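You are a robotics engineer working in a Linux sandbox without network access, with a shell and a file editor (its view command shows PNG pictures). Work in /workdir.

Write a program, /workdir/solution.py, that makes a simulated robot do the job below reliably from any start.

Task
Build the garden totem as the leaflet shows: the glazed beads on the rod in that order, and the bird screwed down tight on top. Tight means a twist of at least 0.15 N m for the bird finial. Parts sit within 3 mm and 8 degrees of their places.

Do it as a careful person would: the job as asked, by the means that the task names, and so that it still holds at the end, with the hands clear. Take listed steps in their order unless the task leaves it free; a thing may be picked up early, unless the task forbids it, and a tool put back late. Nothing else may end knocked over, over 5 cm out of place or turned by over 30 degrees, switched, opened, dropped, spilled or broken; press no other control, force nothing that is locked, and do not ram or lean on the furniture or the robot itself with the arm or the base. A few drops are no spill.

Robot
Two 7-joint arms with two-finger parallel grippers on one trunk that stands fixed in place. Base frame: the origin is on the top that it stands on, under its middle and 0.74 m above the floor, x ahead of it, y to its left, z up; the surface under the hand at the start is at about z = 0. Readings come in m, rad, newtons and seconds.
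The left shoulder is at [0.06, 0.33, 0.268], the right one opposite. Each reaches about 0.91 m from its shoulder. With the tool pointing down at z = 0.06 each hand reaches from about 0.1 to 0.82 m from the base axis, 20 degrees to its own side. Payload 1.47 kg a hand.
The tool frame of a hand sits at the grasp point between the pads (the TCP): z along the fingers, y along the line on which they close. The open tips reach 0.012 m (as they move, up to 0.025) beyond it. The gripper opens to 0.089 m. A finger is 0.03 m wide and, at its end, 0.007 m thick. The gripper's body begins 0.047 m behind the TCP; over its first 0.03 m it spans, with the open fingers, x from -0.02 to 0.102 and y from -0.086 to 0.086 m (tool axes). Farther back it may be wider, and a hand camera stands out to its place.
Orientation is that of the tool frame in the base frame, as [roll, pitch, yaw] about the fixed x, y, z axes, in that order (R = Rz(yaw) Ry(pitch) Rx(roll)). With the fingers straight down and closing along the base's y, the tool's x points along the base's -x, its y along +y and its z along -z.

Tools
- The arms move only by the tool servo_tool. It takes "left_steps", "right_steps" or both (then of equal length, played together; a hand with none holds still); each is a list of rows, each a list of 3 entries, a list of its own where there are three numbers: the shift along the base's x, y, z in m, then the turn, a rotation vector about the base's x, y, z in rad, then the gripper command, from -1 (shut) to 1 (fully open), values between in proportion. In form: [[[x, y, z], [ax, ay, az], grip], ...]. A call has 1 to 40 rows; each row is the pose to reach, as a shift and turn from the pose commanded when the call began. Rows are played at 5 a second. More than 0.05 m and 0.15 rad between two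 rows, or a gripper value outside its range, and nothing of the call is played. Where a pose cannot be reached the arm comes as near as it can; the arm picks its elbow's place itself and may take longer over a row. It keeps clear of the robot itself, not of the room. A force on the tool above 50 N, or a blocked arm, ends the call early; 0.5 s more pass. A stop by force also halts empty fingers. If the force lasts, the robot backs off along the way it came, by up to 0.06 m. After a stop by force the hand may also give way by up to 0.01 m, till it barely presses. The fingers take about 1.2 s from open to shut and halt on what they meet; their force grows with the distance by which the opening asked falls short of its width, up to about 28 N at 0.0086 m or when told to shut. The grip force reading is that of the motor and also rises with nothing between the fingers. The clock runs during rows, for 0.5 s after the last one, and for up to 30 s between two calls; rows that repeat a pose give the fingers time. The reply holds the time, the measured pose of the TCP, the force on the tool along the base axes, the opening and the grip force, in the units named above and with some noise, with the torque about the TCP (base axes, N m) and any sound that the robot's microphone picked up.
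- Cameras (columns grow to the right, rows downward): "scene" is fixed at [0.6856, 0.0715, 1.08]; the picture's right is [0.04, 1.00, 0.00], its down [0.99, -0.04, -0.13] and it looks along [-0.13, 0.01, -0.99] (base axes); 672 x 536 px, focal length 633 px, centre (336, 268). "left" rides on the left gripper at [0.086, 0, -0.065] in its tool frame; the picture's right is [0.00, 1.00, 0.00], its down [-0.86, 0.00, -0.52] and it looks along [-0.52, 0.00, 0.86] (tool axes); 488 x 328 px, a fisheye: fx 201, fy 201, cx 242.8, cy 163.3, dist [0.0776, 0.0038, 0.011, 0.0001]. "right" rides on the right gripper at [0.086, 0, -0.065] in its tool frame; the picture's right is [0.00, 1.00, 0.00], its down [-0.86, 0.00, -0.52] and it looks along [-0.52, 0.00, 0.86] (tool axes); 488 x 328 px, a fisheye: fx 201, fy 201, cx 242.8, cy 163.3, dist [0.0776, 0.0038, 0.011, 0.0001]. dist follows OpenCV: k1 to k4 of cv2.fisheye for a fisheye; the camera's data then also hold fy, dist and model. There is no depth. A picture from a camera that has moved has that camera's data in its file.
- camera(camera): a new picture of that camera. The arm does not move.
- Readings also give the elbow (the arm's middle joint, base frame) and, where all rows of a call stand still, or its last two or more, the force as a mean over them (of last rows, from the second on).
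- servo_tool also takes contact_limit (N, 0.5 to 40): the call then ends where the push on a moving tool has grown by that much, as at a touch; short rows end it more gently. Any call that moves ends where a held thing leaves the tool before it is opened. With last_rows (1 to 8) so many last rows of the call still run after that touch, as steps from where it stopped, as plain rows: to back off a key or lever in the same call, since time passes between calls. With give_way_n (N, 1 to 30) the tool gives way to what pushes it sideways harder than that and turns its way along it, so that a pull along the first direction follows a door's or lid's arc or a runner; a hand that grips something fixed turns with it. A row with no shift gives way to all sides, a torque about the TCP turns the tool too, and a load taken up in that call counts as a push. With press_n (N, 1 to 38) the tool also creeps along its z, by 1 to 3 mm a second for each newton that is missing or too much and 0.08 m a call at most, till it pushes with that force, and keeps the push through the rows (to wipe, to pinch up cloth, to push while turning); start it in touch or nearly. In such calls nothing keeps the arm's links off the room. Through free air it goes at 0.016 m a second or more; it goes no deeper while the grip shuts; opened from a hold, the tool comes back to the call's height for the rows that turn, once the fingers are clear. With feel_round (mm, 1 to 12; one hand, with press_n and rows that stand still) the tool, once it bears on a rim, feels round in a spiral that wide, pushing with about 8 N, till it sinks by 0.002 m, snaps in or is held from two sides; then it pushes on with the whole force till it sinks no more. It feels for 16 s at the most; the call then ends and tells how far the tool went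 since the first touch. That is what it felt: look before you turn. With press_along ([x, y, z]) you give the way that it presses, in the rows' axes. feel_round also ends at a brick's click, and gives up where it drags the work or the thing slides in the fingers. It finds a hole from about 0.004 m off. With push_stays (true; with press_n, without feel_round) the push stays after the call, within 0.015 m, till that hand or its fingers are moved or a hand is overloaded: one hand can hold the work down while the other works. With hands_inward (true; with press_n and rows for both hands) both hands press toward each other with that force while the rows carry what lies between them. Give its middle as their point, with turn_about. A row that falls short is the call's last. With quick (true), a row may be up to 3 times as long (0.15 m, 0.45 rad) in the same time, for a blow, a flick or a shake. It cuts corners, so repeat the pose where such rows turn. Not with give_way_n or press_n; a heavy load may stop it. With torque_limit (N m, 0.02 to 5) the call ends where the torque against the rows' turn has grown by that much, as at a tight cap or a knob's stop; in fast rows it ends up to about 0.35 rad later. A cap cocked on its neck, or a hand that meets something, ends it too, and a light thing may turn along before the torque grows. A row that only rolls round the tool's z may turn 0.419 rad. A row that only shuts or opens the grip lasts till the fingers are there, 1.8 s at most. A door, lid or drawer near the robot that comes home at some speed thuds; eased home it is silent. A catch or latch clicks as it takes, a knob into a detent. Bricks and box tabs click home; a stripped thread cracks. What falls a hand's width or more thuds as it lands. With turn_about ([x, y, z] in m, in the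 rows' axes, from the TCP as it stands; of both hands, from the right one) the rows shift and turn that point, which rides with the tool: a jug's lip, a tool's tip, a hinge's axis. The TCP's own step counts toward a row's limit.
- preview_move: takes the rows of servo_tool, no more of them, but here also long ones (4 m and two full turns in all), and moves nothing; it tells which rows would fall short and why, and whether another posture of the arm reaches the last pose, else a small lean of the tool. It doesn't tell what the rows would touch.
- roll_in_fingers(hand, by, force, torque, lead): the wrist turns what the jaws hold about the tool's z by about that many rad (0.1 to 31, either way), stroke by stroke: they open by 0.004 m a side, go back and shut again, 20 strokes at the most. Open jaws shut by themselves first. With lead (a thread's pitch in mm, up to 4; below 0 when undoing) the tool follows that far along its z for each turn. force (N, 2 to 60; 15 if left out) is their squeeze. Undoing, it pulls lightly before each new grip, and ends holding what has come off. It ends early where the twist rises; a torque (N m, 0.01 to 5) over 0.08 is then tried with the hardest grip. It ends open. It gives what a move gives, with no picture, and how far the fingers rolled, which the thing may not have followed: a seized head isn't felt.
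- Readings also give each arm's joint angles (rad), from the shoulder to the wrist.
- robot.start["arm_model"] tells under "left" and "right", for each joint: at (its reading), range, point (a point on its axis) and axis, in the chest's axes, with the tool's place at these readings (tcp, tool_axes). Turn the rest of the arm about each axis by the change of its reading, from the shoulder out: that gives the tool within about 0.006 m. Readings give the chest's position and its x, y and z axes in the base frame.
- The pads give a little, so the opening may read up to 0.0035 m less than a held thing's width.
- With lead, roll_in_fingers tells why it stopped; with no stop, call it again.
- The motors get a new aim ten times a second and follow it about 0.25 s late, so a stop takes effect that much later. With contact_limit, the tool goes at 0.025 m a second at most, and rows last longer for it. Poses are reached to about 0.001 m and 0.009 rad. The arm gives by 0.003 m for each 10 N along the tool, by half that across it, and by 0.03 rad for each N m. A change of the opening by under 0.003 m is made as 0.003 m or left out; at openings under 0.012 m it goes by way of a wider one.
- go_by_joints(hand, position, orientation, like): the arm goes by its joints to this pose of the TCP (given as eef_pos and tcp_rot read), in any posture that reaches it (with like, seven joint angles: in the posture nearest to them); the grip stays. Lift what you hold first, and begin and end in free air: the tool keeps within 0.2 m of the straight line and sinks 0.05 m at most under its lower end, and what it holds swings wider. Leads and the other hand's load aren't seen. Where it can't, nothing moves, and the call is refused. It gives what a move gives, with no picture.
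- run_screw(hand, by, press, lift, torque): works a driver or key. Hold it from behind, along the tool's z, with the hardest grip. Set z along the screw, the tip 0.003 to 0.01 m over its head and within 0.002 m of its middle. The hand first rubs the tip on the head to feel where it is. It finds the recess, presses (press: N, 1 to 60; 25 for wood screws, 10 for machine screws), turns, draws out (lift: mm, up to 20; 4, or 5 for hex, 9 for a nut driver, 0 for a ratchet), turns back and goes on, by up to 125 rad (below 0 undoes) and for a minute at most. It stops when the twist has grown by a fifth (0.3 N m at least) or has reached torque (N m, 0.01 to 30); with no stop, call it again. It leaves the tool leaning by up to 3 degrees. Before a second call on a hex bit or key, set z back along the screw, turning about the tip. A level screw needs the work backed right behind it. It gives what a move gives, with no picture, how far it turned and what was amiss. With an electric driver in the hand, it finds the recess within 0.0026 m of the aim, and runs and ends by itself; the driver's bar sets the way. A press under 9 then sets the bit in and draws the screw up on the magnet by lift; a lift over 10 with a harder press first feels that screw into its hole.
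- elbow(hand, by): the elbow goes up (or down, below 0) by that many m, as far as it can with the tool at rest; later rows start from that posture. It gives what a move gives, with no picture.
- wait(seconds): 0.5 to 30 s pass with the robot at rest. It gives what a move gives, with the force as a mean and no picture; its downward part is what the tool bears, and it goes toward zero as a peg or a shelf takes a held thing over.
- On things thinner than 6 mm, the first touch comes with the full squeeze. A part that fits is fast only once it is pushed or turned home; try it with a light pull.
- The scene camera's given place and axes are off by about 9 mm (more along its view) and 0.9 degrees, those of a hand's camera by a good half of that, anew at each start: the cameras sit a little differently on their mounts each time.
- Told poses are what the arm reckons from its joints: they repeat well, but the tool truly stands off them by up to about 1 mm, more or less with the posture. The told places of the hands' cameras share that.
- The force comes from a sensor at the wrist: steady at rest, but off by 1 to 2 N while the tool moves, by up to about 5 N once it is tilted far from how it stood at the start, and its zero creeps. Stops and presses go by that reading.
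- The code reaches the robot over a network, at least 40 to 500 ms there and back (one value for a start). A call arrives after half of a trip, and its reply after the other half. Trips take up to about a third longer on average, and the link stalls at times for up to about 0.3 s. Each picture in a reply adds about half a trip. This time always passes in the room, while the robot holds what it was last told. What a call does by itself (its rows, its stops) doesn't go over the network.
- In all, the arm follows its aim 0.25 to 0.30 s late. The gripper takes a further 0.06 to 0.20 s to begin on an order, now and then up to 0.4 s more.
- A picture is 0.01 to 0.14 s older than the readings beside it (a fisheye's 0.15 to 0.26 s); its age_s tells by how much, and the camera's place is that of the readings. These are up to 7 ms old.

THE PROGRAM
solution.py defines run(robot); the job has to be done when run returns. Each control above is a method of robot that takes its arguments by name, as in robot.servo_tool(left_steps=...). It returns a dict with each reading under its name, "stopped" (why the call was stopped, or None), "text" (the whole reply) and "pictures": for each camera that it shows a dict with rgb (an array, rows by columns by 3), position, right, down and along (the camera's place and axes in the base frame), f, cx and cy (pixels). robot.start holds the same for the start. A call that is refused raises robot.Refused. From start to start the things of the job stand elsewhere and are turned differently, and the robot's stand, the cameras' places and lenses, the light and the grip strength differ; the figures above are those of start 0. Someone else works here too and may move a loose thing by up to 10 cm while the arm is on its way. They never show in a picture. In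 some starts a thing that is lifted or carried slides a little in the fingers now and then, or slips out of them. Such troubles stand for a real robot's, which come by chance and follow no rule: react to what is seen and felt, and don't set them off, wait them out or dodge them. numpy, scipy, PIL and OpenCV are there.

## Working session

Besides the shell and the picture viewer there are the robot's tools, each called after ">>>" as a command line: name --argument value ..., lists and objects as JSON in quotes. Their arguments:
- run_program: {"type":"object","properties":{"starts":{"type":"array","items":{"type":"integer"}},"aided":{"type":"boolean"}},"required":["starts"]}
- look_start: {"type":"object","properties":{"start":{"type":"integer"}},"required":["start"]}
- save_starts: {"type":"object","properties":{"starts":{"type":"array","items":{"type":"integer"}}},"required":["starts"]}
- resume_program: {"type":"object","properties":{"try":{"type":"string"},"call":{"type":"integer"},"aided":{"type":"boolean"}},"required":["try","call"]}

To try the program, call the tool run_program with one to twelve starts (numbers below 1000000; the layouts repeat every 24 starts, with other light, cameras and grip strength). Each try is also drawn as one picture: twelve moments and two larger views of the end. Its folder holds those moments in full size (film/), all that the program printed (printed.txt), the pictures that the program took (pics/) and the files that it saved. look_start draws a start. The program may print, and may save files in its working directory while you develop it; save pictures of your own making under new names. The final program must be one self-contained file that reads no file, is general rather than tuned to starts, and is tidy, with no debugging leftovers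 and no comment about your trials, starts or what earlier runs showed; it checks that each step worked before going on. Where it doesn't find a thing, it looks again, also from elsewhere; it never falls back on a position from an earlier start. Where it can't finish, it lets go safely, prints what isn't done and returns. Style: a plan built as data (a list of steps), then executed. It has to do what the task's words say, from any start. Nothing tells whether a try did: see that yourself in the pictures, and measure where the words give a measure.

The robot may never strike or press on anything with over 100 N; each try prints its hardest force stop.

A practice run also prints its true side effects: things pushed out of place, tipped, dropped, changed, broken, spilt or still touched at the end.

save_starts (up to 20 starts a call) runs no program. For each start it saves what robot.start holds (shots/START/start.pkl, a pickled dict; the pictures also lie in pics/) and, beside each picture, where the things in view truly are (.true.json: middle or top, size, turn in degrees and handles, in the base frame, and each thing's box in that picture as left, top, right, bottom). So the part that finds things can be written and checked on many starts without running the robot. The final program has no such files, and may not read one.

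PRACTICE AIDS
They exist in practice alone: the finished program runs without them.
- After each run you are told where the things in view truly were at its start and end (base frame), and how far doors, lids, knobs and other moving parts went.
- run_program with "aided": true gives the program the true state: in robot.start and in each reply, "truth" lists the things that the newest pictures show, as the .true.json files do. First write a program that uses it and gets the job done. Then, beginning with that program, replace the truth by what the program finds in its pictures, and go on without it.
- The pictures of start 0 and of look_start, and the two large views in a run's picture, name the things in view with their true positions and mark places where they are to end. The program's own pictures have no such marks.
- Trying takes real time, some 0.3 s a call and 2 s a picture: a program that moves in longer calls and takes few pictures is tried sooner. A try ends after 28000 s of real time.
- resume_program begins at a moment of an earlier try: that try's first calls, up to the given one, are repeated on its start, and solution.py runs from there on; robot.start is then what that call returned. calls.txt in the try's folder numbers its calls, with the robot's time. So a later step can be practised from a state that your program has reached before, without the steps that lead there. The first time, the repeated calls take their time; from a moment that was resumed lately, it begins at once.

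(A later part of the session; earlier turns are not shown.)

```bash
cd /workdir && cat src/10_geometry.py src/20_things.py src/30_vision.py
```

```text
from contextlib import suppress

import cv2
import numpy as np
from scipy.ndimage import map_coordinates
from scipy.sparse.csgraph import dijkstra
from scipy.spatial.transform import Rotation

UP = np.array([0.0, 0.0, 1.0])
MM = 0.001


class Trouble(Exception):
    """An attempt did not work; the step may be tried again."""


class OutOfReach(Trouble):
    """An arm has no posture or no clear way for what is asked; nothing has moved."""


# ---------------------------------------------------------------- geometry

def unit(v):
    v = np.asarray(v, float)
    return v / np.maximum(np.linalg.norm(v, axis=-1, keepdims=True), 1e-12)


def turn(vector):
    return Rotation.from_rotvec(vector).as_matrix()


def turn_vector(matrix):
    return Rotation.from_matrix(matrix).as_rotvec()


def roll_pitch_yaw(R):
    yaw = np.arctan2(R[1, 0], R[0, 0])
    rest = turn(-yaw * UP) @ R
    return np.array([np.arctan2(-rest[1, 2], rest[1, 1]), np.arctan2(-rest[2, 0], rest[0, 0]), yaw])


def angle_between(a, b):
    return float(np.arccos(np.clip(unit(a) @ unit(b), -1, 1)))


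def swing(a, b):
    """The shortest turn that takes direction a to direction b."""
    axis = np.cross(a, b)
    if np.linalg.norm(axis) < 1e-9:
        axis = np.cross(a, [0.36, 0.48, 0.8])
    return turn(unit(axis) * angle_between(a, b))


def grid(xs, ys, zs):
    return np.stack(np.meshgrid(xs, ys, zs), -1).reshape(-1, 3)


def spread_directions(count):
    """Directions spread evenly over the sphere."""
    z = 1 - 2 * (np.arange(count) + 0.5) / count
    angle = np.arange(count) * np.pi * (3 - np.sqrt(5))
    return np.c_[np.sqrt(1 - z * z) * np.cos(angle), np.sqrt(1 - z * z) * np.sin(angle), z]


def leaning(heading, lean):
    """Tool axes with the fingers leaning toward a heading; the camera is on the low side for lean > 0."""
    z = np.array([np.sin(lean) * np.cos(heading), np.sin(lean) * np.sin(heading), -np.cos(lean)])
    y = np.array([-np.sin(heading), np.cos(heading), 0.0])
    return np.column_stack([np.cross(y, z), y, z])


class Pose:
    """A place p with axes R."""

    def __init__(self, p, R=np.eye(3)):
        self.p, self.R = np.array(p, float), np.array(R, float)

    def __matmul__(self, other):
        return Pose(self.p + self.R @ other.p, self.R @ other.R)

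    def inverse(self):
        return Pose(-self.R.T @ self.p, self.R.T)

    def shifted(self, by):
        return Pose(self.p + by, self.R)

    def backed(self, distance):
        return self.shifted(-distance * self.axis)

    def outward(self, points):
        return np.asarray(points) @ self.R.T + self.p

    def inward(self, points):
        return (np.asarray(points) - self.p) @ self.R

    def toward(self, other, share):
        return Pose(self.p + share * (other.p - self.p), turn(share * turn_vector(other.R @ self.R.T)) @ self.R)

    @property
    def axis(self):
        return self.R[:, 2]

    @property
    def tilt(self):
        return angle_between(self.axis, UP)


# ---------------------------------------------------------------- the things of the job

class Turned:
    """A convex solid of revolution about z, from (height, radius) pairs in mm."""

    def __init__(self, rings):
        self.z, self.r = np.array(rings, float).T * MM
        angle = np.linspace(0, 2 * np.pi, 48, endpoint=False)
        self.points = np.vstack([np.c_[r * np.cos(angle), r * np.sin(angle), np.full(48, z)]
                                 for z, r in zip(self.z, self.r)])

    def reach(self, directions):
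        sideways = np.hypot(directions[:, 0], directions[:, 1])
        return (np.outer(directions[:, 2], self.z) + np.outer(sideways, self.r)).max(1)

    def gap(self, points):
        sideways, z = np.hypot(points[..., 0], points[..., 1]), points[..., 2]
        gap = np.maximum(self.z[0] - z, z - self.z[-1])
        for z0, r0, (out, up) in zip(self.z, self.r, unit(np.c_[np.diff(self.z), -np.diff(self.r)])):
            gap = np.maximum(gap, out * (sideways - r0) + up * (z - z0))
        return gap


class Ellipsoid:
    """An ellipsoid in the xz plane: middle and half axes in mm, nose-up pitch in degrees."""

    def __init__(self, x, z, pitch, half_axes):
        self.middle = np.array([x, 0, z]) * MM
        self.axes = turn([0, -np.radians(pitch), 0]) @ np.diag(half_axes) * MM
        self.points = self.middle + spread_directions(400) @ self.axes.T

    def reach(self, directions):
        return directions @ self.middle + np.linalg.norm(directions @ self.axes, axis=1)

    def gap(self, points):
        local, half_axes = points - self.middle, np.linalg.norm(self.axes, axis=0)
        return np.maximum((np.linalg.norm(local @ np.linalg.inv(self.axes).T, axis=-1) - 1) * half_axes.min(),
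                          np.linalg.norm(local, axis=-1) - half_axes.max())


class Shape:
    """A thing as convex solids, with its glaze: an OpenCV hue band and least saturation, or the name of a mask.

    `in_shade` is a wider band that also takes in its shaded side. The thing is widest at the height `waist`.
    With `dark_base` its lower edge is lost in its own shadow.
    """

    def __init__(self, solids, glaze, in_shade=None, waist=0.0, dark_base=False):
        self.solids, self.glaze, self.in_shade = solids, glaze, in_shade or glaze
        self.waist, self.dark_base = waist, dark_base
        self.points = np.vstack([solid.points for solid in solids])
        self.height = np.ptp(self.points[:, 2])
        self.radius = np.hypot(self.points[:, 0], self.points[:, 1]).max()
        self.bound = np.linalg.norm(self.points, axis=1).max()

    def depth(self, R):
        """How far the shape reaches below its middle when it is turned by R."""
        return -(self.points @ R[2]).min()

    def gap(self, points):
        """At least how far points in the shape's own axes are from it."""
        gap = np.linalg.norm(points, axis=-1) - self.bound
        near = gap < 0.03
        gap[near] = np.maximum(gap[near], np.minimum.reduce([solid.gap(points[near]) for solid in self.solids]))
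        return gap


def bead(upper_rings, glaze):
    """A bead that is the same either way up."""
    return Shape([Turned([(-z, r) for z, r in upper_rings[::-1]] + upper_rings)], glaze)


SHAPES = {
    "drum": bead([(12, 27.8), (16, 26.6), (19, 24.4)], (100, 122, 70)),
    "disc": bead([(3, 29.1), (6, 28.4), (8, 26.3)], "grey"),
    "ball": bead([(4, 23.6), (10, 22.6), (15, 20.6), (18, 18.3), (20, 15)], (5, 14, 160)),
    "fluted": bead([(4, 27.5), (7, 26.5), (9, 24.3)], (30, 70, 65)),
    "cone": Shape([Turned([(-16.5, 23.3), (-14, 24.8), (-10, 25), (-4, 23.2), (5, 18.7), (16.5, 12.1)])],
                  (172, 4, 130), waist=-0.0105),
    "barrel": bead([(3, 17.7), (8, 17), (11, 15.7), (13, 13.5)], (17, 30, 165)),
    "lozenge": bead([(2, 25.3), (9, 20), (17, 11.6)], (126, 155, 70)),
    "bird": Shape([Turned([(-27, 13.6), (-25.5, 14.6), (-14.2, 14.6), (-12.7, 13.6)]),
                   Ellipsoid(-0.1, 1.2, 12.7, [23.7, 13, 13.9]),
                   Ellipsoid(15.7, 17.7, 0, [9.05, 9.05, 9.05]),
                   Ellipsoid(-24, 5, -29.2, [11.5, 6.6, 3.2])], (74, 98, 70), in_shade=(50, 98, 58)),
}
CONE_ON_SIDE = 2.05                                     # the tilt of the cone when it has fallen over
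FOOT = Shape([Turned([(12, 73.9), (37, 73.9), (39, 72.7)])], "grey", dark_base=True)
BENCH = np.array([[-0.63, -0.645], [0.63, 0.185]])      # corners in the board's axes; furniture stands behind it
BOARD = np.array([0.31, 0.14, 0.012])                   # half length, half width, height
FOOT_RADIUS, FOOT_RIM, FOOT_TOP = 0.075, 0.042, 0.044   # the beads rest on a washer
ROD_RADIUS, ROD_TOP = 0.004, 0.228
LEAFLET = np.array([0.21, 0.0965, 0.265])               # half width, half depth, height; it faces its own +y
LEAFLET_SLOPE = np.array([0, -0.14, 0.265])             # from the sheet's lower edge to its upper edge
PARTS_TOP = 0.055                                       # loose parts lie below this height


# ---------------------------------------------------------------- pictures

class Camera:
    """One of the robot's cameras, with its offset from the told place as far as that is known."""

    def __init__(self, robot, name):
        self.robot, self.name, self.mount = robot, name, Pose([0, 0, 0])
        self.foot = None        # where the foot stands by this camera's pictures

    def view(self):
        return View(self.robot.camera(camera=self.name)["pictures"][self.name], self)


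class View:
    """One picture, with masks for the kinds of surface in it."""

    def __init__(self, picture, camera):
        self.rgb = np.ascontiguousarray(picture["rgb"])
        axes = np.column_stack([picture["right"], picture["down"], picture["along"]])
        self.told = Pose(picture["position"], Rotation.from_matrix(axes).as_matrix())
        self.camera = camera
        self.focal = np.array([picture["f"], picture.get("fy", picture["f"])])
        self.centre = np.array([picture["cx"], picture["cy"]])
        self.fisheye = picture.get("model") == "fisheye"
        self.angles = np.linspace(0, 1.5, 1500)
        self.radii = (self.angles * np.polyval(np.r_[picture["dist"][::-1], 1], self.angles ** 2)
                      if self.fisheye else np.tan(self.angles))
        smooth = cv2.GaussianBlur(self.rgb, (0, 0), 0.7)
        self.hsv = cv2.cvtColor(smooth, cv2.COLOR_RGB2HSV)
        logs = np.log(smooth.astype(np.float32) + 1)
        light, warmth = logs[..., 1], logs[..., 0] - logs[..., 2]
        plain = np.abs(light - (logs[..., 0] + logs[..., 2]) / 2) < 0.11
        brown = plain & (warmth > 0.33) & (warmth < 0.85) & (self.hsv[..., 2] > 60)
        warmth -= np.percentile(warmth[brown], 75) - 0.04 if brown.sum() > 500 else 0.5
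        bench = plain & (np.abs(warmth) < 0.14) & (self.hsv[..., 2] > 40)
        light = light - (np.percentile(light[bench], 92) if bench.sum() > 500 else 5.2)
        grey = plain & (warmth < -0.14) & (warmth > -0.7) & (self.hsv[..., 2] > 48)
        self.masks = {"bench": bench, "wood": bench & (light > -0.42), "board": bench & (light <= -0.42),
                      "grey": grey, "white": grey & (light > -0.38), "stone": grey & (light < -0.2)}

    @property
    def pose(self):
        return self.told @ self.camera.mount

    def rays(self, pixels):
        """Directions of pixels in the camera's own axes."""
        flat = (pixels - self.centre) / self.focal
        angle = np.interp(np.linalg.norm(flat, axis=-1, keepdims=True), self.radii, self.angles)
        return np.concatenate([unit(flat) * np.sin(angle), np.cos(angle)], -1)

    def pixels_of_rays(self, rays):
        angle = np.arctan2(np.linalg.norm(rays[..., :2], axis=-1, keepdims=True), rays[..., 2:])
        return self.centre + self.focal * unit(rays[..., :2]) * np.interp(angle, self.angles, self.radii)

    def pixels(self, points):
        return self.pixels_of_rays(self.pose.inward(points))

    def on_level(self, pixels, z):
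        """Where the pixels' rays meet the height z."""
        pose = self.pose
        rays = self.rays(pixels) @ pose.R.T
        return pose.p + rays * (z - pose.p[2]) / np.minimum(rays[..., 2:], -1e-3)

    def shows(self, pixels, border=4):
        """Which pixels lie in the picture, off the lens's dark rim and the gripper's body."""
        height, width = self.rgb.shape[:2]
        inside = ((pixels > border) & (pixels < [width - 1 - border, height - 1 - border])).all(-1)
        if self.fisheye:
            inside &= (np.linalg.norm(pixels - self.centre, axis=-1) < 0.46 * width) & (pixels[..., 1] < 0.89 * height)
        return inside

    def sample(self, image, pixels, order=1):
        return map_coordinates(image, [pixels[..., 1], pixels[..., 0]], order=order, mode="nearest", output=float)

    def mask(self, glaze):
        """Pixels of a named kind of surface, or of a hue band with a least saturation."""
        if glaze not in self.masks:
            hue, saturation, value = np.moveaxis(self.hsv, -1, 0)
            low, high, least = glaze
            self.masks[glaze] = ((hue.astype(int) - low) % 180 <= (high - low) % 180) & (saturation > least) & (value > 30)
        return self.masks[glaze].view(np.uint8)

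    def finds(self, glaze, points):
        """Which points lie on pixels of a glaze."""
        pixels = self.pixels(points)
        shown = self.shows(pixels)
        at = np.rint(pixels * shown[..., None]).astype(int)
        return shown & (self.mask(glaze)[at[..., 1], at[..., 0]] > 0)


# ---------------------------------------------------------------- fitting a shape's outline

def outline(view, shape, pose, spacing=2.5):
    """The shape's outline in a view: rays and outward normals in camera axes, and the solid that each touches."""
    local = view.pose.inverse() @ pose
    frame = swing(UP, unit(local.p))
    hulls = []
    for solid in shape.solids:
        points = local.outward(solid.points) @ frame
        flat = (points[:, :2] / np.maximum(points[:, 2:], 1e-3)).astype(np.float32)
        corners = cv2.convexHull(flat)[:, 0].astype(float)
        sides = np.roll(corners, -1, 0) - corners
        hulls.append((corners, sides, unit(sides[:, ::-1] * [1, -1])))
    rays, normals, owners = [], [], []
    for k, (corners, sides, outward) in enumerate(hulls):
        way = np.r_[0, np.cumsum(np.linalg.norm(sides, axis=1))]
        count = int(np.clip(way[-1] * view.focal[0] / spacing, 16, 120))
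        at = (np.arange(count) + 0.5) * way[-1] / count
        side = np.searchsorted(way, at) - 1
        flat = corners[side] + unit(sides[side]) * (at - way[side])[:, None]
        free = np.ones(count, bool)
        for j, (other, _, facing) in enumerate(hulls):
            if j != k:
                free &= ((flat[:, None] - other) * facing).sum(-1).max(1) > 1.5 / view.focal[0]
        flat, facing = flat[free], outward[side][free]
        rays.append(unit(np.c_[flat, np.ones(len(flat))]) @ frame.T)
        normals.append(unit(np.c_[facing, -(facing * flat).sum(1)]) @ frame.T)
        owners.append(np.full(len(flat), k))
    rays, normals, owners = np.vstack(rays), np.vstack(normals), np.concatenate(owners)
    lit = (normals @ view.pose.R[2] > -0.03) | (not shape.dark_base)
    return rays[lit], normals[lit], owners[lit]


class Edges:
    """The edge found in a view along a shape's expected outline, as planes through the camera."""

    def __init__(self, view, shape, pose, search):
        rays, normals, owners = outline(view, shape, pose)
        pixels = view.pixels_of_rays(rays)
        across = unit(view.pixels_of_rays(rays + 1e-3 * normals) - pixels)
        offsets = np.arange(-search - 2.5, search + 2.6, 0.5)
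        glazed = view.sample(view.mask(shape.in_shade), pixels[:, None] + across[:, None] * offsets[:, None])
        windows = np.lib.stride_tricks.sliding_window_view(glazed, 11, axis=1)
        step = windows[..., :5].mean(-1) - windows[..., 6:].mean(-1)
        best = np.argmax(step - 0.15 * (offsets[5:-5] / search) ** 2, axis=1)
        found = pixels + across * offsets[5:-5][best, None]
        fine = np.arange(-3, 3.01, 0.25)
        for _ in range(2):
            line = found[:, None] + across[:, None] * fine[:, None]
            colours = np.stack([view.sample(view.rgb[..., k], line) for k in range(3)], -1)
            outside = colours[:, -3:].mean(1)
            contrast = colours[:, :3].mean(1) - outside
            share = ((colours - outside[:, None]) * contrast[:, None]).sum(-1) / ((contrast ** 2).sum(1) + 1)[:, None]
            found = found + across * np.clip(np.clip(share, 0, 1).sum(1) * 0.25 - 3.125, -1.2, 1.2)[:, None]
        visible = view.shows(pixels) & view.shows(found) & (outside.max(1) > 36)
        good = visible & (step[np.arange(len(best)), best] > 0.55) & (np.linalg.norm(contrast, axis=1) > 12)
        measured = view.rays(found[good])
        self.view, self.expected, self.visible = view, len(rays), int(visible.sum())
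        self.normals = unit(normals[good] - measured * (normals[good] * measured).sum(1, keepdims=True))
        self.owners = owners[good]

    def misses(self, shape, pose, mount):
        """By how many pixels each found edge lies outside the shape."""
        camera = pose.inverse() @ self.view.told @ mount
        normals = self.normals @ camera.R.T
        reach = np.zeros(len(normals))
        for k, solid in enumerate(shape.solids):
            reach[self.owners == k] = solid.reach(normals[self.owners == k])
        return (normals @ camera.p - reach) * self.view.focal[0] / np.linalg.norm(camera.p)


def nudged(pose, change):
    """A pose shifted along and turned about its own axes."""
    return pose @ Pose(change[:3], turn(change[3:]))


def least_change(misses, spreads, rounds=3, scale=0.5):
    """Robust least squares for a small change whose terms are expected to be about as large as `spreads`."""
    free = np.flatnonzero(spreads)
    change, basis = np.zeros(len(spreads)), np.diag(spreads)[free]
    for _ in range(rounds):
        now = misses(change)
        slopes = np.array([(misses(change + 1e-3 * b) - now) * 1e3 for b in basis])
        weighted = slopes / (1 + (now / scale) ** 2)
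        step = np.linalg.solve(weighted @ slopes.T + np.eye(len(free)), weighted @ now + change[free] / spreads[free])
        change = change - step @ basis
    return change


class Fit:
    """A shape's pose, fitted to its outline in some views. `spreads` tells how free each term of the pose is."""

    def __init__(self, shape, pose, views, spreads, searches=(8, 4, 2.5)):
        self.shape, self.pose = shape, pose
        for search in searches:
            self.edges = [Edges(view, shape, self.pose, search) for view in views]
            self.pose = nudged(self.pose, least_change(lambda c: self.misses(nudged(self.pose, c)),
                                                       np.array(spreads), scale=search / 5))
        agreed = np.array([(1 / (1 + (e.misses(shape, self.pose, e.view.camera.mount) / 0.8) ** 2)).sum()
                           for e in self.edges])
        expected = np.array([max(e.visible, 0.6 * e.expected, 1) for e in self.edges])
        self.quality, self.worst = agreed.sum() / expected.sum(), (agreed / expected).min()

    def misses(self, pose):
        return np.concatenate([e.misses(self.shape, pose, e.view.camera.mount) for e in self.edges])
```

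```bash
cd /workdir && cat src/35_survey.py src/37_parts.py src/40_room.py src/50_chain.py
```

```text
# ---------------------------------------------------------------- finding the board, the leaflet and the foot

def flat_pose(x, y, yaw):
    return Pose([x, y, 0], turn([0, 0, yaw]))


def rectangle_rim(middle, half_a, half_b):
    """Points round a rectangle, and the outward direction at each."""
    points, outward = [], []
    for out, along in ((half_a, half_b), (half_b, half_a)):
        share = np.linspace(-0.88, 0.88, int(np.linalg.norm(along) / 0.02))[:, None]
        for side in (-1, 1):
            points.append(middle + side * np.array(out) + share * along)
            outward.append(np.tile(side * unit(out), (len(share), 1)))
    return np.vstack(points), np.vstack(outward)


CIRCLE = np.c_[np.cos(np.arange(24) * np.pi / 12), np.sin(np.arange(24) * np.pi / 12), np.zeros(24)]
RIMS = {   # rim points, outward directions, what lies inside the rim, what lies outside it
    "board": (*rectangle_rim(UP * BOARD[2], BOARD * [1, 0, 0], BOARD * [0, 1, 0]), "board", "wood"),
    "leaflet": (*rectangle_rim(LEAFLET * [0, 1, 0] + LEAFLET_SLOPE / 2, LEAFLET * [1, 0, 0], LEAFLET_SLOPE / 2),
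                "white", "bench"),
    "foot": (CIRCLE * FOOT_RADIUS + UP * 0.03, CIRCLE, "stone", "board"),
}


def find_rim(name, views, about, spans, step, finest):
    """Search a grid of places round a pose, ever finer, for a thing's rim; gives its pose and the rim's share seen."""
    rim, outward, inner, outer = RIMS[name]
    arm = np.abs(rim[:, 0]).max()
    while True:
        steps = np.array([step, step, 1.5 * step / arm])
        counts = np.ceil(np.array(spans) / steps - 1e-6)
        places = grid(*[np.arange(-n, n + 1) * size for n, size in zip(counts, steps)])
        turns = about.R @ turn(places[:, 2:] * UP)
        middles = about.outward(places * [1, 1, 0])[:, None]
        inside, outside = (middles + (rim + side * max(0.8 * step, finest) * outward) @ turns.transpose(0, 2, 1)
                           for side in (-1, 1))
        score = sum((view.finds(inner, inside) & view.finds(outer, outside)).mean(1) for view in views)
        best = places[np.argmax(score)]
        near = (np.abs(places - best) <= 2.1 * steps).all(1) & (score >= 0.95 * score.max())
        about = about @ flat_pose(*places[near].mean(0))
        if step < 0.6 * finest:
            return about, score.max()
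        spans, step = 1.5 * steps * (counts > 0), step / 2


# ---------------------------------------------------------------- finding the parts in pictures

def sightings(view, name, room):
    """Patches with a part's glaze and about its size: where each lies, and how well it suits."""
    shape, eye = SHAPES[name], view.pose.p
    mask = view.mask("white" if shape.glaze == "grey" else shape.glaze)
    mask = cv2.morphologyEx(mask, cv2.MORPH_OPEN, np.ones((3, 3), np.uint8))
    found = []
    for contour in cv2.findContours(mask, cv2.RETR_LIST, cv2.CHAIN_APPROX_NONE)[0]:
        if len(contour) < 20 or cv2.contourArea(contour, oriented=True) > 0:
            continue
        rays = view.rays(contour[:, 0].astype(float))
        frame = swing(UP, rays.mean(0))
        rays = rays @ frame
        flat = (rays[:, :2] / np.maximum(rays[:, 2:], 0.1)).astype(np.float32)
        middle, sides, _ = cv2.minAreaRect(flat)
        pixel = view.pixels_of_rays(frame @ np.r_[middle, 1])
        place = view.on_level(pixel, 0.027)
        if shape.glaze != "grey" and room.totem_gap(place[None])[0] < 0:
            place = view.on_level(pixel, FOOT_RIM + 0.015)
        distance = np.linalg.norm(place - eye)
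        length, width = (np.sort(sides)[::-1] + 1 / view.focal[0]) * distance
        fill = cv2.contourArea(flat) / max(sides[0] * sides[1], 1e-9)
        size = length / (shape.radius + shape.bound)
        if (0.65 < size < 1.35 and width > 0.45 * max(length, shape.height) and fill > 0.4
                and room.on_bench(place) and not room.hidden(eye, place)):
            found.append((place, fill * (1.2 - 2 * abs(size - 1)) / (0.5 + distance)))
    return found


def likely_places(name, views, room):
    """Where a part may lie by the views, the likeliest place first."""
    left, places = [s for view in views for s in sightings(view, name, room)], []
    while left:
        points, scores = (np.array(column) for column in zip(*left))
        near = np.linalg.norm(points[:, None] - points, axis=-1) < 0.035
        group = near[np.argmax(near @ scores)]
        places.append(np.average(points[group], axis=0, weights=scores[group] ** 3))
        left = [sighting for sighting, taken in zip(left, group) if not taken]
    return places


def crossing(name, views, about, room):
    """Where the sight lines to a part cross, near an expected place."""
    weights, pulls = 0.003 * np.eye(3), 0.003 * about
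    for view in views:
        places = [place for place, _ in sightings(view, name, room) if np.linalg.norm(place - about) < 0.04]
        if places:
            line = unit(places[0] - view.pose.p)
            across = np.eye(3) - np.outer(line, line)
            weights, pulls = weights + across, pulls + across @ places[0]
    return np.linalg.solve(weights, pulls)


def resting_turns(name):
    """The ways a part may have come to rest, roughly."""
    headings = turn(np.arange(12)[:, None] * np.pi / 6 * UP)
    if name == "bird":
        return [heading @ turn([roll, 0, 0]) for heading in headings for roll in (-np.pi / 2, 0, np.pi / 2)]
    turns = [np.eye(3)] + list(headings[::2] @ turn([0.4, 0, 0]))
    if name == "cone":
        return turns + list(headings @ turn([CONE_ON_SIDE, 0, 0])) + [turn([np.pi, 0, 0])]
    return turns + list(headings[:6] @ turn([np.pi / 2, 0, 0]))


def standing_fit(name, views, place, room, searches=(8, 4, 2.5)):
    """The fit of a bead that stands on the table or the board."""
    shape = SHAPES[name]
    level = room.support(place) + shape.height / 2
    return Fit(shape, Pose([*place[:2], level]), views, [0.01, 0.01, 0.0005, 0, 0, 0], searches)


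def resting_fit(name, views, about, room):
    """The best fit of a loose part near a place, however it lies."""
    shape, place = SHAPES[name], crossing(name, views, about, room)
    spreads = [0.01, 0.01, 0.01, 0.3, 0.3, 0.3 if name == "bird" else 0]
    rough = [Fit(shape, Pose(place, R), views, spreads, (9, 5)) for R in resting_turns(name)]
    rough.sort(key=lambda fit: -fit.quality)
    best = max((Fit(shape, fit.pose, views, spreads, (5, 3, 2.5)) for fit in rough[:3]), key=lambda fit: fit.quality)
    if name != "bird":
        standing = standing_fit(name, views, best.pose.p, room)
        upright = room.level_ground(best.pose.p, shape.radius) and abs(best.pose.axis[2]) > 0.8
        if standing.quality > (0.75 if upright else 0.97) * best.quality:
            return standing
    return best


def fit_mount(camera, views, marks, searches):
    """Fit a camera's mount together with the places of marks (shape and pose pairs); gives the marks anew."""
    def changed(change):
        shifts = np.c_[change[6:].reshape(-1, 2), np.zeros(len(marks))]
        return nudged(camera.mount, change[:6]), [(s, pose.shifted(by)) for (s, pose), by in zip(marks, shifts)]

    def misses(change):
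        mount, moved = changed(change)
        drift = np.r_[mount.p, turn_vector(mount.R)] / spreads[:6]
        return np.concatenate([0.3 * drift] + [e.misses(*mark, mount) for mark, row in zip(moved, edges) for e in row])

    spreads = np.array([0.005, 0.005, 0.008, 0.01, 0.01, 0.01] + [0.01] * 2 * len(marks))
    for search in searches:
        edges = [[Edges(view, shape, pose, search) for view in views] for shape, pose in marks]
        edges = [[e for e in row if len(e.normals) > 0.3 * e.expected] for row in edges]
        camera.mount, marks = changed(least_change(misses, spreads, scale=search / 5))
    return marks


# ---------------------------------------------------------------- what is where

def cylinder_gap(points, radius, low, high):
    """Distance from points to a cylinder about the z axis; negative inside."""
    side = np.hypot(points[..., 0], points[..., 1]) - radius
    end = np.maximum(low - points[..., 2], points[..., 2] - high)
    return np.hypot(np.maximum(side, 0), np.maximum(end, 0)) + np.minimum(np.maximum(side, end), 0)


def box_gap(points, low, high):
    """Distance from points to a box along the axes; negative inside."""
    over = np.maximum(np.subtract(low, points), np.subtract(points, high))
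    return np.linalg.norm(np.maximum(over, 0), axis=-1) + np.minimum(over.max(-1), 0)


class Room:
    """The places of all things. The board's y axis points to the bench's front edge."""

    def __init__(self):
        self.board = self.foot = self.leaflet = None
        self.back = -BENCH[0, 1]
        self.leaflet_doubt = 0.02
        self.loose = {}
        self.stack = []

    def seat(self, name):
        """Where the middle of a part sits on the rod."""
        below = self.stack[:self.stack.index(name)] if name in self.stack else self.stack
        return self.foot.p + UP * (FOOT_TOP + sum(SHAPES[n].height for n in below) + SHAPES[name].height / 2)

    def off_board(self, p):
        return (np.abs(self.board.inward(p)[:2]) - BOARD[:2]).max()

    def support(self, p):
        """Height of the surface under a point."""
        return 0.0 if self.off_board(p) > 0 else BOARD[2]

    def level_ground(self, p, radius):
        """Whether a part at this place cannot be leaning on the board's edge."""
        return not -0.004 < self.off_board(p) < radius + 0.004

    def on_bench(self, p):
        return box_gap(self.board.inward(p)[..., :2], *BENCH) < 0.02

    def ground_gap(self, points):
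        """Distance to the table and the board."""
        half = BOARD + [3 * MM, 3 * MM, 0]
        return np.minimum(points[..., 2], box_gap(self.board.inward(points), -half, half))

    def totem_gap(self, points):
        local = points - self.foot.p
        gap = np.minimum(cylinder_gap(local, FOOT_RADIUS, 0, FOOT_RIM), cylinder_gap(local, ROD_RADIUS, 0, ROD_TOP))
        for name in self.stack:
            shape, local = SHAPES[name], points - self.seat(name)
            gap = np.minimum(gap, cylinder_gap(local, shape.radius, -0.03, 0.037) if name == "bird" else shape.gap(local))
        return gap

    def leaflet_gap(self, points):
        local = self.leaflet.inward(points)
        before = (local - LEAFLET * [0, 1, 0]) @ unit(np.cross(LEAFLET_SLOPE, [1, 0, 0]))
        return np.maximum(box_gap(local, -LEAFLET, LEAFLET), np.maximum(before, 0))

    def furniture_gap(self, points):
        """Distance to the leaflet and to what stands behind the bench."""
        return np.minimum(self.leaflet_gap(points) - self.leaflet_doubt, self.board.inward(points)[..., 1] + self.back)

    def parts_gap(self, points, skip=None):
        """Distance to the loose parts, less an allowance for how well they are known."""
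        gap = np.ones(points.shape[:-1])
        for name, pose in self.loose.items():
            if name != skip:
                gap = np.minimum(gap, SHAPES[name].gap(pose.inward(points)) - 3 * MM)
        return gap

    def hidden(self, eyes, target, clearance=0.0):
        """From which places the leaflet or the totem is in the way of a look at the target."""
        line = target + np.linspace(0, 1, 60)[:, None] * (np.asarray(eyes)[..., None, :] - target)
        return np.minimum(self.leaflet_gap(line), self.totem_gap(line)).min(-1) <= clearance


# ---------------------------------------------------------------- arm kinematics

class Chain:
    """Kinematics of one arm from the robot's own description, for many postures at once."""

    SEEDS = np.array([[0.0, 0.2, 0.0, 1.7, 0.0, 1.2, 0.0],
                      [1.2, -0.6, -0.9, 2.0, -0.5, 1.5, 0.0],
                      [-1.2, -0.4, 1.0, 2.0, 0.4, 1.4, 0.0],
                      [-0.5, 0.7, 0.8, 1.5, -0.6, 1.3, 0.0],
                      [0.4, 0.6, -0.6, 1.5, 0.5, 1.3, 0.0]])

    def __init__(self, model, chest):
        self.at = np.array(model["at"])
        self.low, self.high = np.array(model["range"]).T
        self.points = np.array(model["point"]) + chest
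        self.axes = unit(model["axis"])
        self.ends = np.vstack([self.points[1:], np.array(model["tcp"]) + chest])
        self.tool = Rotation.from_matrix(np.array(model["tool_axes"]).T).as_matrix()
        self.skew = np.cross(np.eye(3)[None], self.axes[:, None])
        self.shoulder = self.points[0]
        self.wrist_sense = np.sign(self.axes[6] @ self.tool[:, 2])

    def forward(self, q):
        """Tool places, tool axes, joint points and joint axes for rows of joint angles."""
        change = (q - self.at)[:, :, None, None]
        R, p = np.broadcast_to(np.eye(3), (len(q), 3, 3)), np.broadcast_to(self.shoulder, (len(q), 3))
        points, axes = [], []
        for j, K in enumerate(self.skew):
            points.append(p)
            axes.append(R @ self.axes[j])
            R = R @ (np.eye(3) + np.sin(change[:, j]) * K + (1 - np.cos(change[:, j])) * (K @ K))
            p = p + R @ (self.ends[j] - self.points[j])
        return p, R @ self.tool, np.stack(points, 1), np.stack(axes, 1)

    def follow(self, q, p_goal, R_goal, rounds, turret=(-np.pi, np.pi)):
        """Least joint motion from q to the goals, the first joint within `turret`; also tells which were reached."""
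        q = q.copy()
        for k in range(rounds + 1):
            p, R, points, axes = self.forward(q)
            miss = np.hstack([p_goal - p, 0.3 * turn_vector(R_goal @ R.transpose(0, 2, 1))])
            if k == rounds:
                return q, np.linalg.norm(miss, axis=1) < 0.5 * MM
            J = np.concatenate([np.cross(axes, p[:, None] - points), 0.3 * axes], 2)
            J[(q[:, 0] <= turret[0]) | (q[:, 0] >= turret[1]), 0] = 0
            step = (J @ np.linalg.solve(J.transpose(0, 2, 1) @ J + 1e-4 * np.eye(6), miss[..., None]))[..., 0]
            q += step * np.minimum(1, 0.4 / np.maximum(np.abs(step).max(1, keepdims=True), 1e-9))
            q[:, :6] = np.clip(q[:, :6], self.low[:6], self.high[:6])
            q[:, 0] = np.clip(q[:, 0], *turret)

    def postures(self, poses, near, turret):
        """Several postures for each tool pose: the joint angles, and the number of the pose each belongs to."""
        p = np.array([pose.p for pose in poses])
        R = np.array([pose.R for pose in poses])
        reach = p - 0.25 * R[:, :, 2] - self.shoulder
        q = np.tile(np.vstack([self.SEEDS, near]), (len(poses), 1, 1))
        q[:, :-1, 0] += (self.axes[0, 2] * np.arctan2(reach[:, 1], reach[:, 0]))[:, None]
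        q[..., 2] += q[..., 0] - np.clip(q[..., 0], *turret)
        q[..., 0] = np.clip(q[..., 0], turret[0] + 0.05, turret[1] - 0.05)
        owner = np.repeat(np.arange(len(poses)), q.shape[1])
        q, p, R = q.reshape(-1, 7), p[owner], R[owner]
        _, now, _, axes = self.forward(q)
        q[:, 6] += np.arctan2((np.cross(now[:, :, 1], R[:, :, 1]) * axes[:, 6]).sum(1),
                              (now[:, :, 1] * R[:, :, 1]).sum(1))
        q, reached = self.follow(q, p, R, 16, turret)
        q[:, 6] = (q[:, 6] + np.pi) % (2 * np.pi) - np.pi
        return q[reached], owner[reached]

    def spare(self, q):
        """How far the joints are from the nearest end of their range."""
        return np.minimum(q - self.low, self.high - q).min(-1)
```

```bash
cd /workdir && cat src/60_arm.py
```

```text
# ---------------------------------------------------------------- one arm

OPEN = 0.0888
PAD = 0.015              # half width of a finger
SLACK = 0.007            # room beside each open finger
TRAVEL_ROOM = 0.02
EYE, GAZE = np.array([0.086, 0, -0.065]), unit([-0.517, 0, 0.856])      # the hand camera, in tool axes


def finger_tip(gap):
    """How far the finger tips reach beyond the TCP at an opening."""
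    return np.sqrt(0.055 ** 2 - (gap / 2 - 0.009) ** 2) - 0.030


def finger_points(gap):
    """Points on both fingers, in tool axes."""
    tip, across = finger_tip(gap), [-PAD, 0.0, PAD]
    one = np.vstack([grid(across, [0, 0.007], [0]), grid(across[::2], [0, 0.008], [-0.014]),
                     grid(across[::2], [0, 0.014], [-0.024]), grid(across[::2], [0.02], [-0.04]),
                     grid(across, [0.034], [-0.058])]) + [0, gap / 2, tip]
    return np.vstack([one, one * [1, -1, 1]])


def palm_gap(points):
    """Distance from points in tool axes to the hand's body, its camera and the block on its back."""
    return np.minimum.reduce([box_gap(points, [-0.02, -0.07, -0.1], [0.02, 0.07, -0.047]),
                              box_gap(points, [0.02, -0.02, -0.1], [0.118, 0.02, -0.052]),
                              box_gap(points, [-0.056, -0.017, -0.113], [0.0, 0.017, -0.077]),
                              box_gap(points, [-0.0375, -0.04, -0.3], [0.0375, 0.04, -0.1])])


HAND_POINTS = np.vstack([grid([-0.02, 0.02], [-0.05, -0.025, 0, 0.025, 0.05], [-0.047, -0.077]),
                         grid([-0.02, 0.02], [-0.07, 0.07], [-0.075]),
                         grid([-0.0375, 0.0375], [-0.02, 0, 0.02], [-0.105, -0.15]),
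                         grid([0.0], [-0.055, 0.055], [-0.145]),
                         grid([-0.056], [-0.017, 0.017], [-0.077, -0.113]),
                         grid([0.05], [-0.02, 0.02], [-0.075]),
                         grid([0.074, 0.106], [-0.023, 0, 0.023], [-0.048]),
                         grid([0.123], [-0.023, 0, 0.023], [-0.085])])
# Balls that cover the links: from joint point, to joint point, share of the way, offset along the link's hinge, radius.
LINK_BALLS = np.array([(0, 2, 0.0, 0.068, 0.058), (0, 2, 0.2, 0.068, 0.058), (0, 2, 0.4, 0.05, 0.06),
                       (0, 2, 0.45, 0, 0.06), (0, 2, 0.75, 0, 0.06), (3, 4, 0.0, 0.04, 0.062), (3, 4, 0.0, -0.04, 0.062),
                       (3, 4, 0.25, 0, 0.09), (3, 4, 0.5, 0, 0.085), (3, 4, 0.75, 0, 0.09), (3, 4, 1.0, 0, 0.085),
                       (5, 6, 0.5, 0, 0.07), (6, 6, 0.0, -0.09, 0.055), (6, 6, 0.0, 0, 0.05)])
POST_RADIUS, COLUMN_RADIUS = 0.08, 0.068


class Arm:
    """Motion of one arm, with checks of its way against the room and the robot itself."""

    def __init__(self, robot, name, room, readings):
        self.robot, self.name, self.room, self.readings = robot, name, room, readings
        self.chain = Chain(robot.start["arm_model"][name], np.array(robot.start["chest position"]))
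        self.camera = Camera(robot, name)
        self.other = None
        self.grip = 1.0
        self.load = self.held = None        # the name of the part in the fingers, and its pose in tool axes
        self.width = OPEN                   # the width of that part between the fingers
        self.way_out = []                   # poses that lead from a tight place back into free air
        self.parked = False
        self.random = np.random.default_rng(0)

    def reading(self, key):
        return np.array(self.readings[f"{self.name}_{key}"])

    @property
    def q(self):
        return self.reading("joint angles")

    @property
    def pose(self):
        return Pose(self.reading("eef_pos"), Rotation.from_euler("xyz", self.reading("tcp_rot")).as_matrix())

    @property
    def gap(self):
        return float(self.reading("finger_gap"))

    @property
    def wrench(self):
        """The force and the torque on the tool."""
        return np.array([self.reading("contact_force"), self.reading("ft_torque")])

    @property
    def holds(self):
        return self.load is not None and self.gap > 0.6 * self.width

    def check_hold(self):
        if not self.holds:
            raise Trouble(f"the {self.load} has slipped out of the fingers")

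    def call(self, tool, **arguments):
        """Work one of the robot's controls; tells why the call was stopped, if it was."""
        self.parked = False
        reply = getattr(self.robot, tool)(**arguments)
        self.readings.update(reply)
        return reply["stopped"]

    # ---- checking postures and ways

    def balls(self, q):
        """Tool places and axes, and the middles of the link balls."""
        p, R, points, axes = self.chain.forward(q)
        first, last = LINK_BALLS[:, :2].astype(int).T
        a, b, side = points[:, first], points[:, last], axes[:, np.maximum(first, 1)] * self.chain.axes[0, 2]
        return p, R, a + LINK_BALLS[:, 2, None] * (b - a) + LINK_BALLS[:, 3, None] * side

    def column_gap(self, points):
        return cylinder_gap(points - self.chain.shoulder * [1, 1, 0], COLUMN_RADIUS, 0, 0.32)

    def body_gap(self, points):
        """Distance to the robot's post and the other arm."""
        p, R, balls = self.other.balls(self.other.q[None])
        centres = np.vstack([balls[0], Pose(p[0], R[0]).outward([[0, 0, -0.04], [0.06, 0, -0.09]])])
        radii = np.r_[LINK_BALLS[:, 4], 0.09, 0.06]
        gap = (np.linalg.norm(points[..., None, :] - centres, axis=-1) - radii).min(-1)
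        return np.minimum.reduce([gap, cylinder_gap(points, POST_RADIUS, 0, 1), self.other.column_gap(points)])

    def link_room(self, q):
        """Least distance of the links from everything else."""
        balls, room, radii = self.balls(q)[2], self.room, LINK_BALLS[:, 4]
        gap = np.minimum.reduce([balls[..., 2] - PARTS_TOP + 0.02, room.totem_gap(balls), room.furniture_gap(balls),
                                 self.body_gap(balls) + 0.02]) - radii
        return np.minimum(gap.min(1), (self.column_gap(balls[:, -4:]) - radii[-4:] + 0.02).min(1))

    def rod_room(self, p, R):
        """Least distance of the hand's body from the rod."""
        rod = self.room.foot.p + np.linspace(0.06, ROD_TOP, 9)[:, None] * UP
        return palm_gap((rod - p[:, None]) @ R).min(1) - ROD_RADIUS

    def hand_room(self, p, R, gaps, skip=None):
        """Least distance of the hand from the ground and totem, and from everything else."""
        local = np.vstack([HAND_POINTS] + [finger_points(gap) for gap in gaps])
        points, room = p[:, None] + local @ R.transpose(0, 2, 1), self.room
        others = np.minimum.reduce([room.parts_gap(points, skip), room.furniture_gap(points), self.column_gap(points)])
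        below = np.minimum(room.ground_gap(points), room.totem_gap(points)).min(1)
        return np.minimum(below, self.rod_room(p, R)), others.min(1)

    def free_room(self, q):
        """Least distance of the whole arm, with what it holds, from everything else and from the layer of parts."""
        p, R, _ = self.balls(q)
        room, local = self.room, np.vstack([HAND_POINTS, finger_points(self.gap)])
        points = p[:, None] + local @ R.transpose(0, 2, 1)
        hand = p[:, None] + np.array([[0, 0, -0.03], [0.06, 0, -0.09]]) @ R.transpose(0, 2, 1)
        gaps = [points[..., 2] - PARTS_TOP, room.totem_gap(points), room.furniture_gap(points), self.column_gap(points),
                self.body_gap(hand) - 0.07, room.totem_gap(p[:, None]) - self.gap / 2]
        if self.load:
            held = (p + R @ self.held.p)[:, None]
            gaps += [gap - SHAPES[self.load].bound
                     for gap in (held[..., 2] - PARTS_TOP, room.totem_gap(held), room.furniture_gap(held))]
        return np.minimum.reduce([self.link_room(q), self.rod_room(p, R)] + [gap.min(1) for gap in gaps])

    def turret_range(self):
        """How far the first joint can turn either way before the shoulder comes near the furniture."""
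        turns = np.linspace(self.chain.low[0], self.chain.high[0], 120)
        q = np.tile(self.q, (len(turns) + 1, 1))
        q[1:, 0] = turns
        gap = self.room.furniture_gap(self.balls(q)[2][:, 0]) - LINK_BALLS[0, 4]
        blocked = turns[gap[1:] < min(1.3 * TRAVEL_ROOM, gap[0])]
        return (blocked[blocked < q[0, 0]].max(initial=turns[0]) + 0.05,
                blocked[blocked > q[0, 0]].min(initial=turns[-1]) - 0.05)

    def best_postures(self, ways):
        """For each way (tool poses joined by straight lines) the best first posture and its cost."""
        costs, postures = np.full(len(ways), np.inf), np.zeros((len(ways), 7))
        if not ways:
            return costs, postures
        first, owner = self.chain.postures([way[0] for way in ways], self.q, self.turret_range())
        if not len(first):
            return costs, postures
        q, good = first, np.ones(len(first), bool)
        spare, room, moved = self.chain.spare(q), self.link_room(q), np.zeros(len(q))
        good &= room > 0.5 * TRAVEL_ROOM
        for k in range(1, len(ways[0])):
            for share in (0.33, 0.67, 1.0):
                poses = [way[k - 1].toward(way[k], share) for way in ways]
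                after, reached = self.chain.follow(q, np.array([pose.p for pose in poses])[owner],
                                                   np.array([pose.R for pose in poses])[owner], 4)
                moved += np.abs(after - q).max(1)
                q, good = after, good & reached
                spare, room = np.minimum(spare, self.chain.spare(q)), np.minimum(room, self.link_room(q))
        cost = (0.15 * np.linalg.norm(first - self.q, axis=1) + 0.6 * moved
                + 4 * np.maximum(0.5 - spare, 0) + 25 * np.maximum(0.05 - room, 0))
        cost[~good | (spare < 0.1) | (room < 0.005)] = np.inf
        for k in np.argsort(-cost):
            costs[owner[k]], postures[owner[k]] = cost[k], first[k]
        return costs, postures

    def legs_clear(self, starts, ends, ease):
        """Which moves by joints stay clear, and close enough to the straight line for the robot to accept them."""
        share = np.linspace(0, 1, 24)
        q = starts[:, None] + share[:, None] * (ends - starts)[:, None]
        p = self.chain.forward(q.reshape(-1, 7))[0].reshape(len(q), -1, 3)
        line = p[:, :1] + share[:, None] * (p[:, -1:] - p[:, :1])
        good = (np.linalg.norm(p - line, axis=-1).max(1) < 0.17)
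        good &= p[..., 2].min(1) > np.minimum(p[:, 0, 2], p[:, -1, 2]) - 0.04
        if good.any():
            room = self.free_room(q[good].reshape(-1, 7)).reshape(good.sum(), -1)
            gone = np.linalg.norm(p[good][:, :, None] - ease[0], axis=-1)
            good[good] = (room >= np.minimum(TRAVEL_ROOM, (ease[1] + 0.15 * gone).min(-1))).all(1)
        return good

    def stopovers(self, ends, count):
        """Free postures scattered about the way between two postures, mostly higher up."""
        random = self.random
        share = np.clip(random.uniform(-0.25, 1.25, (count, 1)), 0, 1)
        scatter = random.uniform(0, 1, (count, 1))
        q = ends[0] + share * (ends[1] - ends[0]) + scatter * random.normal(0, 0.4, (count, 7))
        q = np.clip(q, self.chain.low + 0.15, self.chain.high - 0.15)
        first, last = self.chain.forward(ends)[0]
        p = first + share * (last - first) + scatter * random.normal(0, 0.12, (count, 3)) * [1, 1, 0]
        p[:, 2] += random.uniform(0, 1, count) * np.maximum(0.45 - p[:, 2], 0.08)
        q, reached = self.chain.follow(q, p, self.chain.forward(q)[1], 10, self.turret_range())
        q = q[reached & (self.chain.spare(q) > 0.1)]
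        return q[self.free_room(q) > 1.2 * TRAVEL_ROOM]

    def route(self, goal):
        """Postures that lead from the present one to the goal through free air, if there are any."""
        ends = np.array([self.q, goal])
        ease = self.chain.forward(ends)[0], self.free_room(ends) - 4 * MM
        if self.legs_clear(ends[:1], ends[1:], ease)[0]:
            return [goal]
        for count in (30, 120, 400):
            nodes = np.vstack([ends, self.stopovers(ends, count)])
            lengths = 1 + np.linalg.norm(nodes[:, None] - nodes, axis=-1) ** 1.3
            clear = np.zeros(lengths.shape, bool)
            a, b = np.repeat([0, 1], len(nodes)), np.tile(np.arange(len(nodes)), 2)
            for _ in range(count):
                clear[a, b] = clear[b, a] = good = self.legs_clear(nodes[a], nodes[b], ease)
                lengths[a[~good], b[~good]] = lengths[b[~good], a[~good]] = np.inf
                way, before = [0], dijkstra(lengths, indices=1, return_predecessors=True)[1]
                while before[way[-1]] >= 0:
                    way.append(before[way[-1]])
                if way[-1] != 1:
                    break
                a, b = np.array(way[:-1]), np.array(way[1:])
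                a, b = a[~clear[a, b]], b[~clear[a, b]]
                if not len(a):
                    return list(nodes[way[1:]])
        return None

    # ---- moving

    def go(self, q, halvings=2):
        """Go by joints to a posture. A move that the robot refuses is made in halves, at last as a straight line."""
        p, R, _, _ = self.chain.forward(q[None])
        try:
            stopped = self.call("go_by_joints", hand=self.name, position=p[0].tolist(),
                                orientation=roll_pitch_yaw(R[0]).tolist(), like=q.tolist())
        except self.robot.Refused:
            if halvings:
                self.go((self.q + q) / 2, halvings - 1)
                return self.go(q, halvings - 1)
            stopped = self.slide(Pose(p[0], R[0]))
        if stopped:
            raise Trouble(f"the {self.name} arm was {stopped}")

    def travel(self, postures, costs):
        """Go by joints to the cheapest of some postures that there is a way to; tells which one it was."""
        costs, route = np.array(costs, float), None
        for _ in range(4):
            if route is None and np.isfinite(costs).any():
                k = int(np.argmin(costs))
                route = self.route(postures[k])
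                costs += 3 * (np.linalg.norm((postures - postures[k])[:, :6], axis=1) < 1.2)
                costs[k] = np.inf
        if route is None:
            raise OutOfReach(f"the {self.name} arm finds no clear way")
        for q in route:
            self.go(q)
        return k

    def begin(self, ways, extra_costs=0.0):
        """Go to the beginning of the best of some ways; gives that way."""
        costs, postures = self.best_postures(ways)
        return ways[self.travel(postures, costs + extra_costs)]

    def park(self):
        """Go where the arm is out of the other's way and off the parts."""
        if self.parked:
            return
        around = self.chain.shoulder * [1, 1, 0] + 0.38 * UP
        poses = [Pose(around + radius * out, leaning(np.arctan2(out[1], out[0]) + heading, 0))
                 for out in CIRCLE[CIRCLE[:, 0] > -0.1] for radius in (0.3, 0.4) for heading in (-0.8, 0.8, -2.2, 2.2)]
        costs, postures = self.best_postures([[pose] for pose in poses])
        places = self.room.board.inward([pose.p for pose in poses])
        costs += 25 * np.maximum(0.33 - box_gap(places, -BOARD - UP, BOARD + UP), 0)
        costs += 25 * np.maximum(0.5 - np.linalg.norm(places[:, :2], axis=1), 0)
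        costs[(self.free_room(postures) < TRAVEL_ROOM) | (places[:, 1] < 0.16 - self.room.back)] = np.inf
        try:
            self.travel(postures, costs)
        except OutOfReach:
            self.shift(0.06 * UP, contact_limit=8)
            self.travel(postures, costs)
        self.parked = True

    def play(self, rows, **limits):
        return self.call("servo_tool", **{f"{self.name}_steps": rows}, **limits)

    def slide(self, *poses, step=0.025, rest=2, **limits):
        """Move the tool in straight lines through the poses."""
        start = last = self.pose
        rows = []
        for pose in poses:
            count = max(np.linalg.norm(pose.p - last.p) / step,
                        np.linalg.norm(turn_vector(pose.R @ last.R.T)) / 0.12, 1)
            for share in np.linspace(0, 1, int(np.ceil(count - 1e-6)) + 1)[1:]:
                between = last.toward(pose, share)
                rows.append([(between.p - start.p).tolist(), turn_vector(between.R @ start.R.T).tolist(), self.grip])
            last = pose
        return self.play(rows + rows[-1:] * rest, **limits)

    def shift(self, by, **options):
        return self.slide(self.pose.shifted(by), **options)

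    def ease(self, pose):
        """Move slowly to a pose that should be reached without a touch."""
        stopped = self.slide(pose, contact_limit=8)
        if stopped:
            raise Trouble(f"the {self.name} hand was {stopped}")

    def step_over(self, pose, level):
        """Go straight up or down to a level, then over to a pose's place; twice if the tool misses it."""
        goal = pose.shifted((level - pose.p[2]) * UP)
        self.slide(self.pose.shifted((level - self.pose.p[2]) * UP), goal)
        if np.linalg.norm(goal.p - self.pose.p) > 0.9 * MM:
            self.slide(goal)

    def side_push(self, idle):
        """The level part of the force on the tool, beyond the wrench `idle`; nothing if it is too faint to tell."""
        push = (self.wrench - idle)[0] * [1, 1, 0]
        return push * (np.linalg.norm(push) > 0.45)

    def feel_down(self, level, idle, step, limit, righting=False):
        """Give way to the push from the side, then go down to a level or till the force has grown by the limit.

        With `righting` the held part is also turned about its middle, as far as a rod that it jams on urges.
        """
        push, part = self.side_push(idle), self.pose @ self.held
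        force, torque = self.wrench - idle
        tilting = (torque - np.cross(part.p - self.pose.p, force)) * [1, 1, 0]
        angle = 0.04 * (righting and np.linalg.norm(tilting) > 0.1)
        way = unit(push) * min(0.5 + 0.4 * np.linalg.norm(push), 2) * MM
        aside = Pose(part.p + way, turn(angle * unit(tilting)) @ part.R) @ self.held.inverse()
        return self.slide(aside, aside.shifted((level - aside.p[2]) * UP), step=step, contact_limit=limit)

    def rest(self, rows=2):
        self.play([[[0, 0, 0], [0, 0, 0], self.grip]] * rows)

    def set_gap(self, gap):
        self.grip = float(np.clip(2 * gap / OPEN - 1, -1, 1))
        self.rest(3)

    def roll(self, angle, sink=0.0, **limits):
        """Turn the tool about its own z while it sinks."""
        axis = self.pose.axis
        shares = np.linspace(0, 1, int(abs(angle) / 0.4) + 2)[1:]
        rows = [[(share * sink * axis).tolist(), (share * angle * axis).tolist(), self.grip] for share in shares]
        stopped = self.play(rows + rows[-1:] * 2, **limits)
        self.way_out = [Pose(pose.p, self.pose.R) for pose in self.way_out]
        return stopped

    def withdraw(self):
        """Leave a tight place by the way noted on going in. Fingers that carry nothing open first."""
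        way, self.way_out = self.way_out, []
        if way and not self.load:
            self.set_gap(self.width + 2 * SLACK)
        if way and all(self.slide(*way, contact_limit=15) for _ in range(3)):
            raise Trouble(f"the {self.name} hand was stopped on its way out")

    def let_go(self, *way_out):
        self.load, self.way_out = None, list(way_out)
        self.withdraw()

    def view(self):
        """A picture from the hand's camera, once the arm has come to rest."""
        self.rest()
        return self.camera.view()
```

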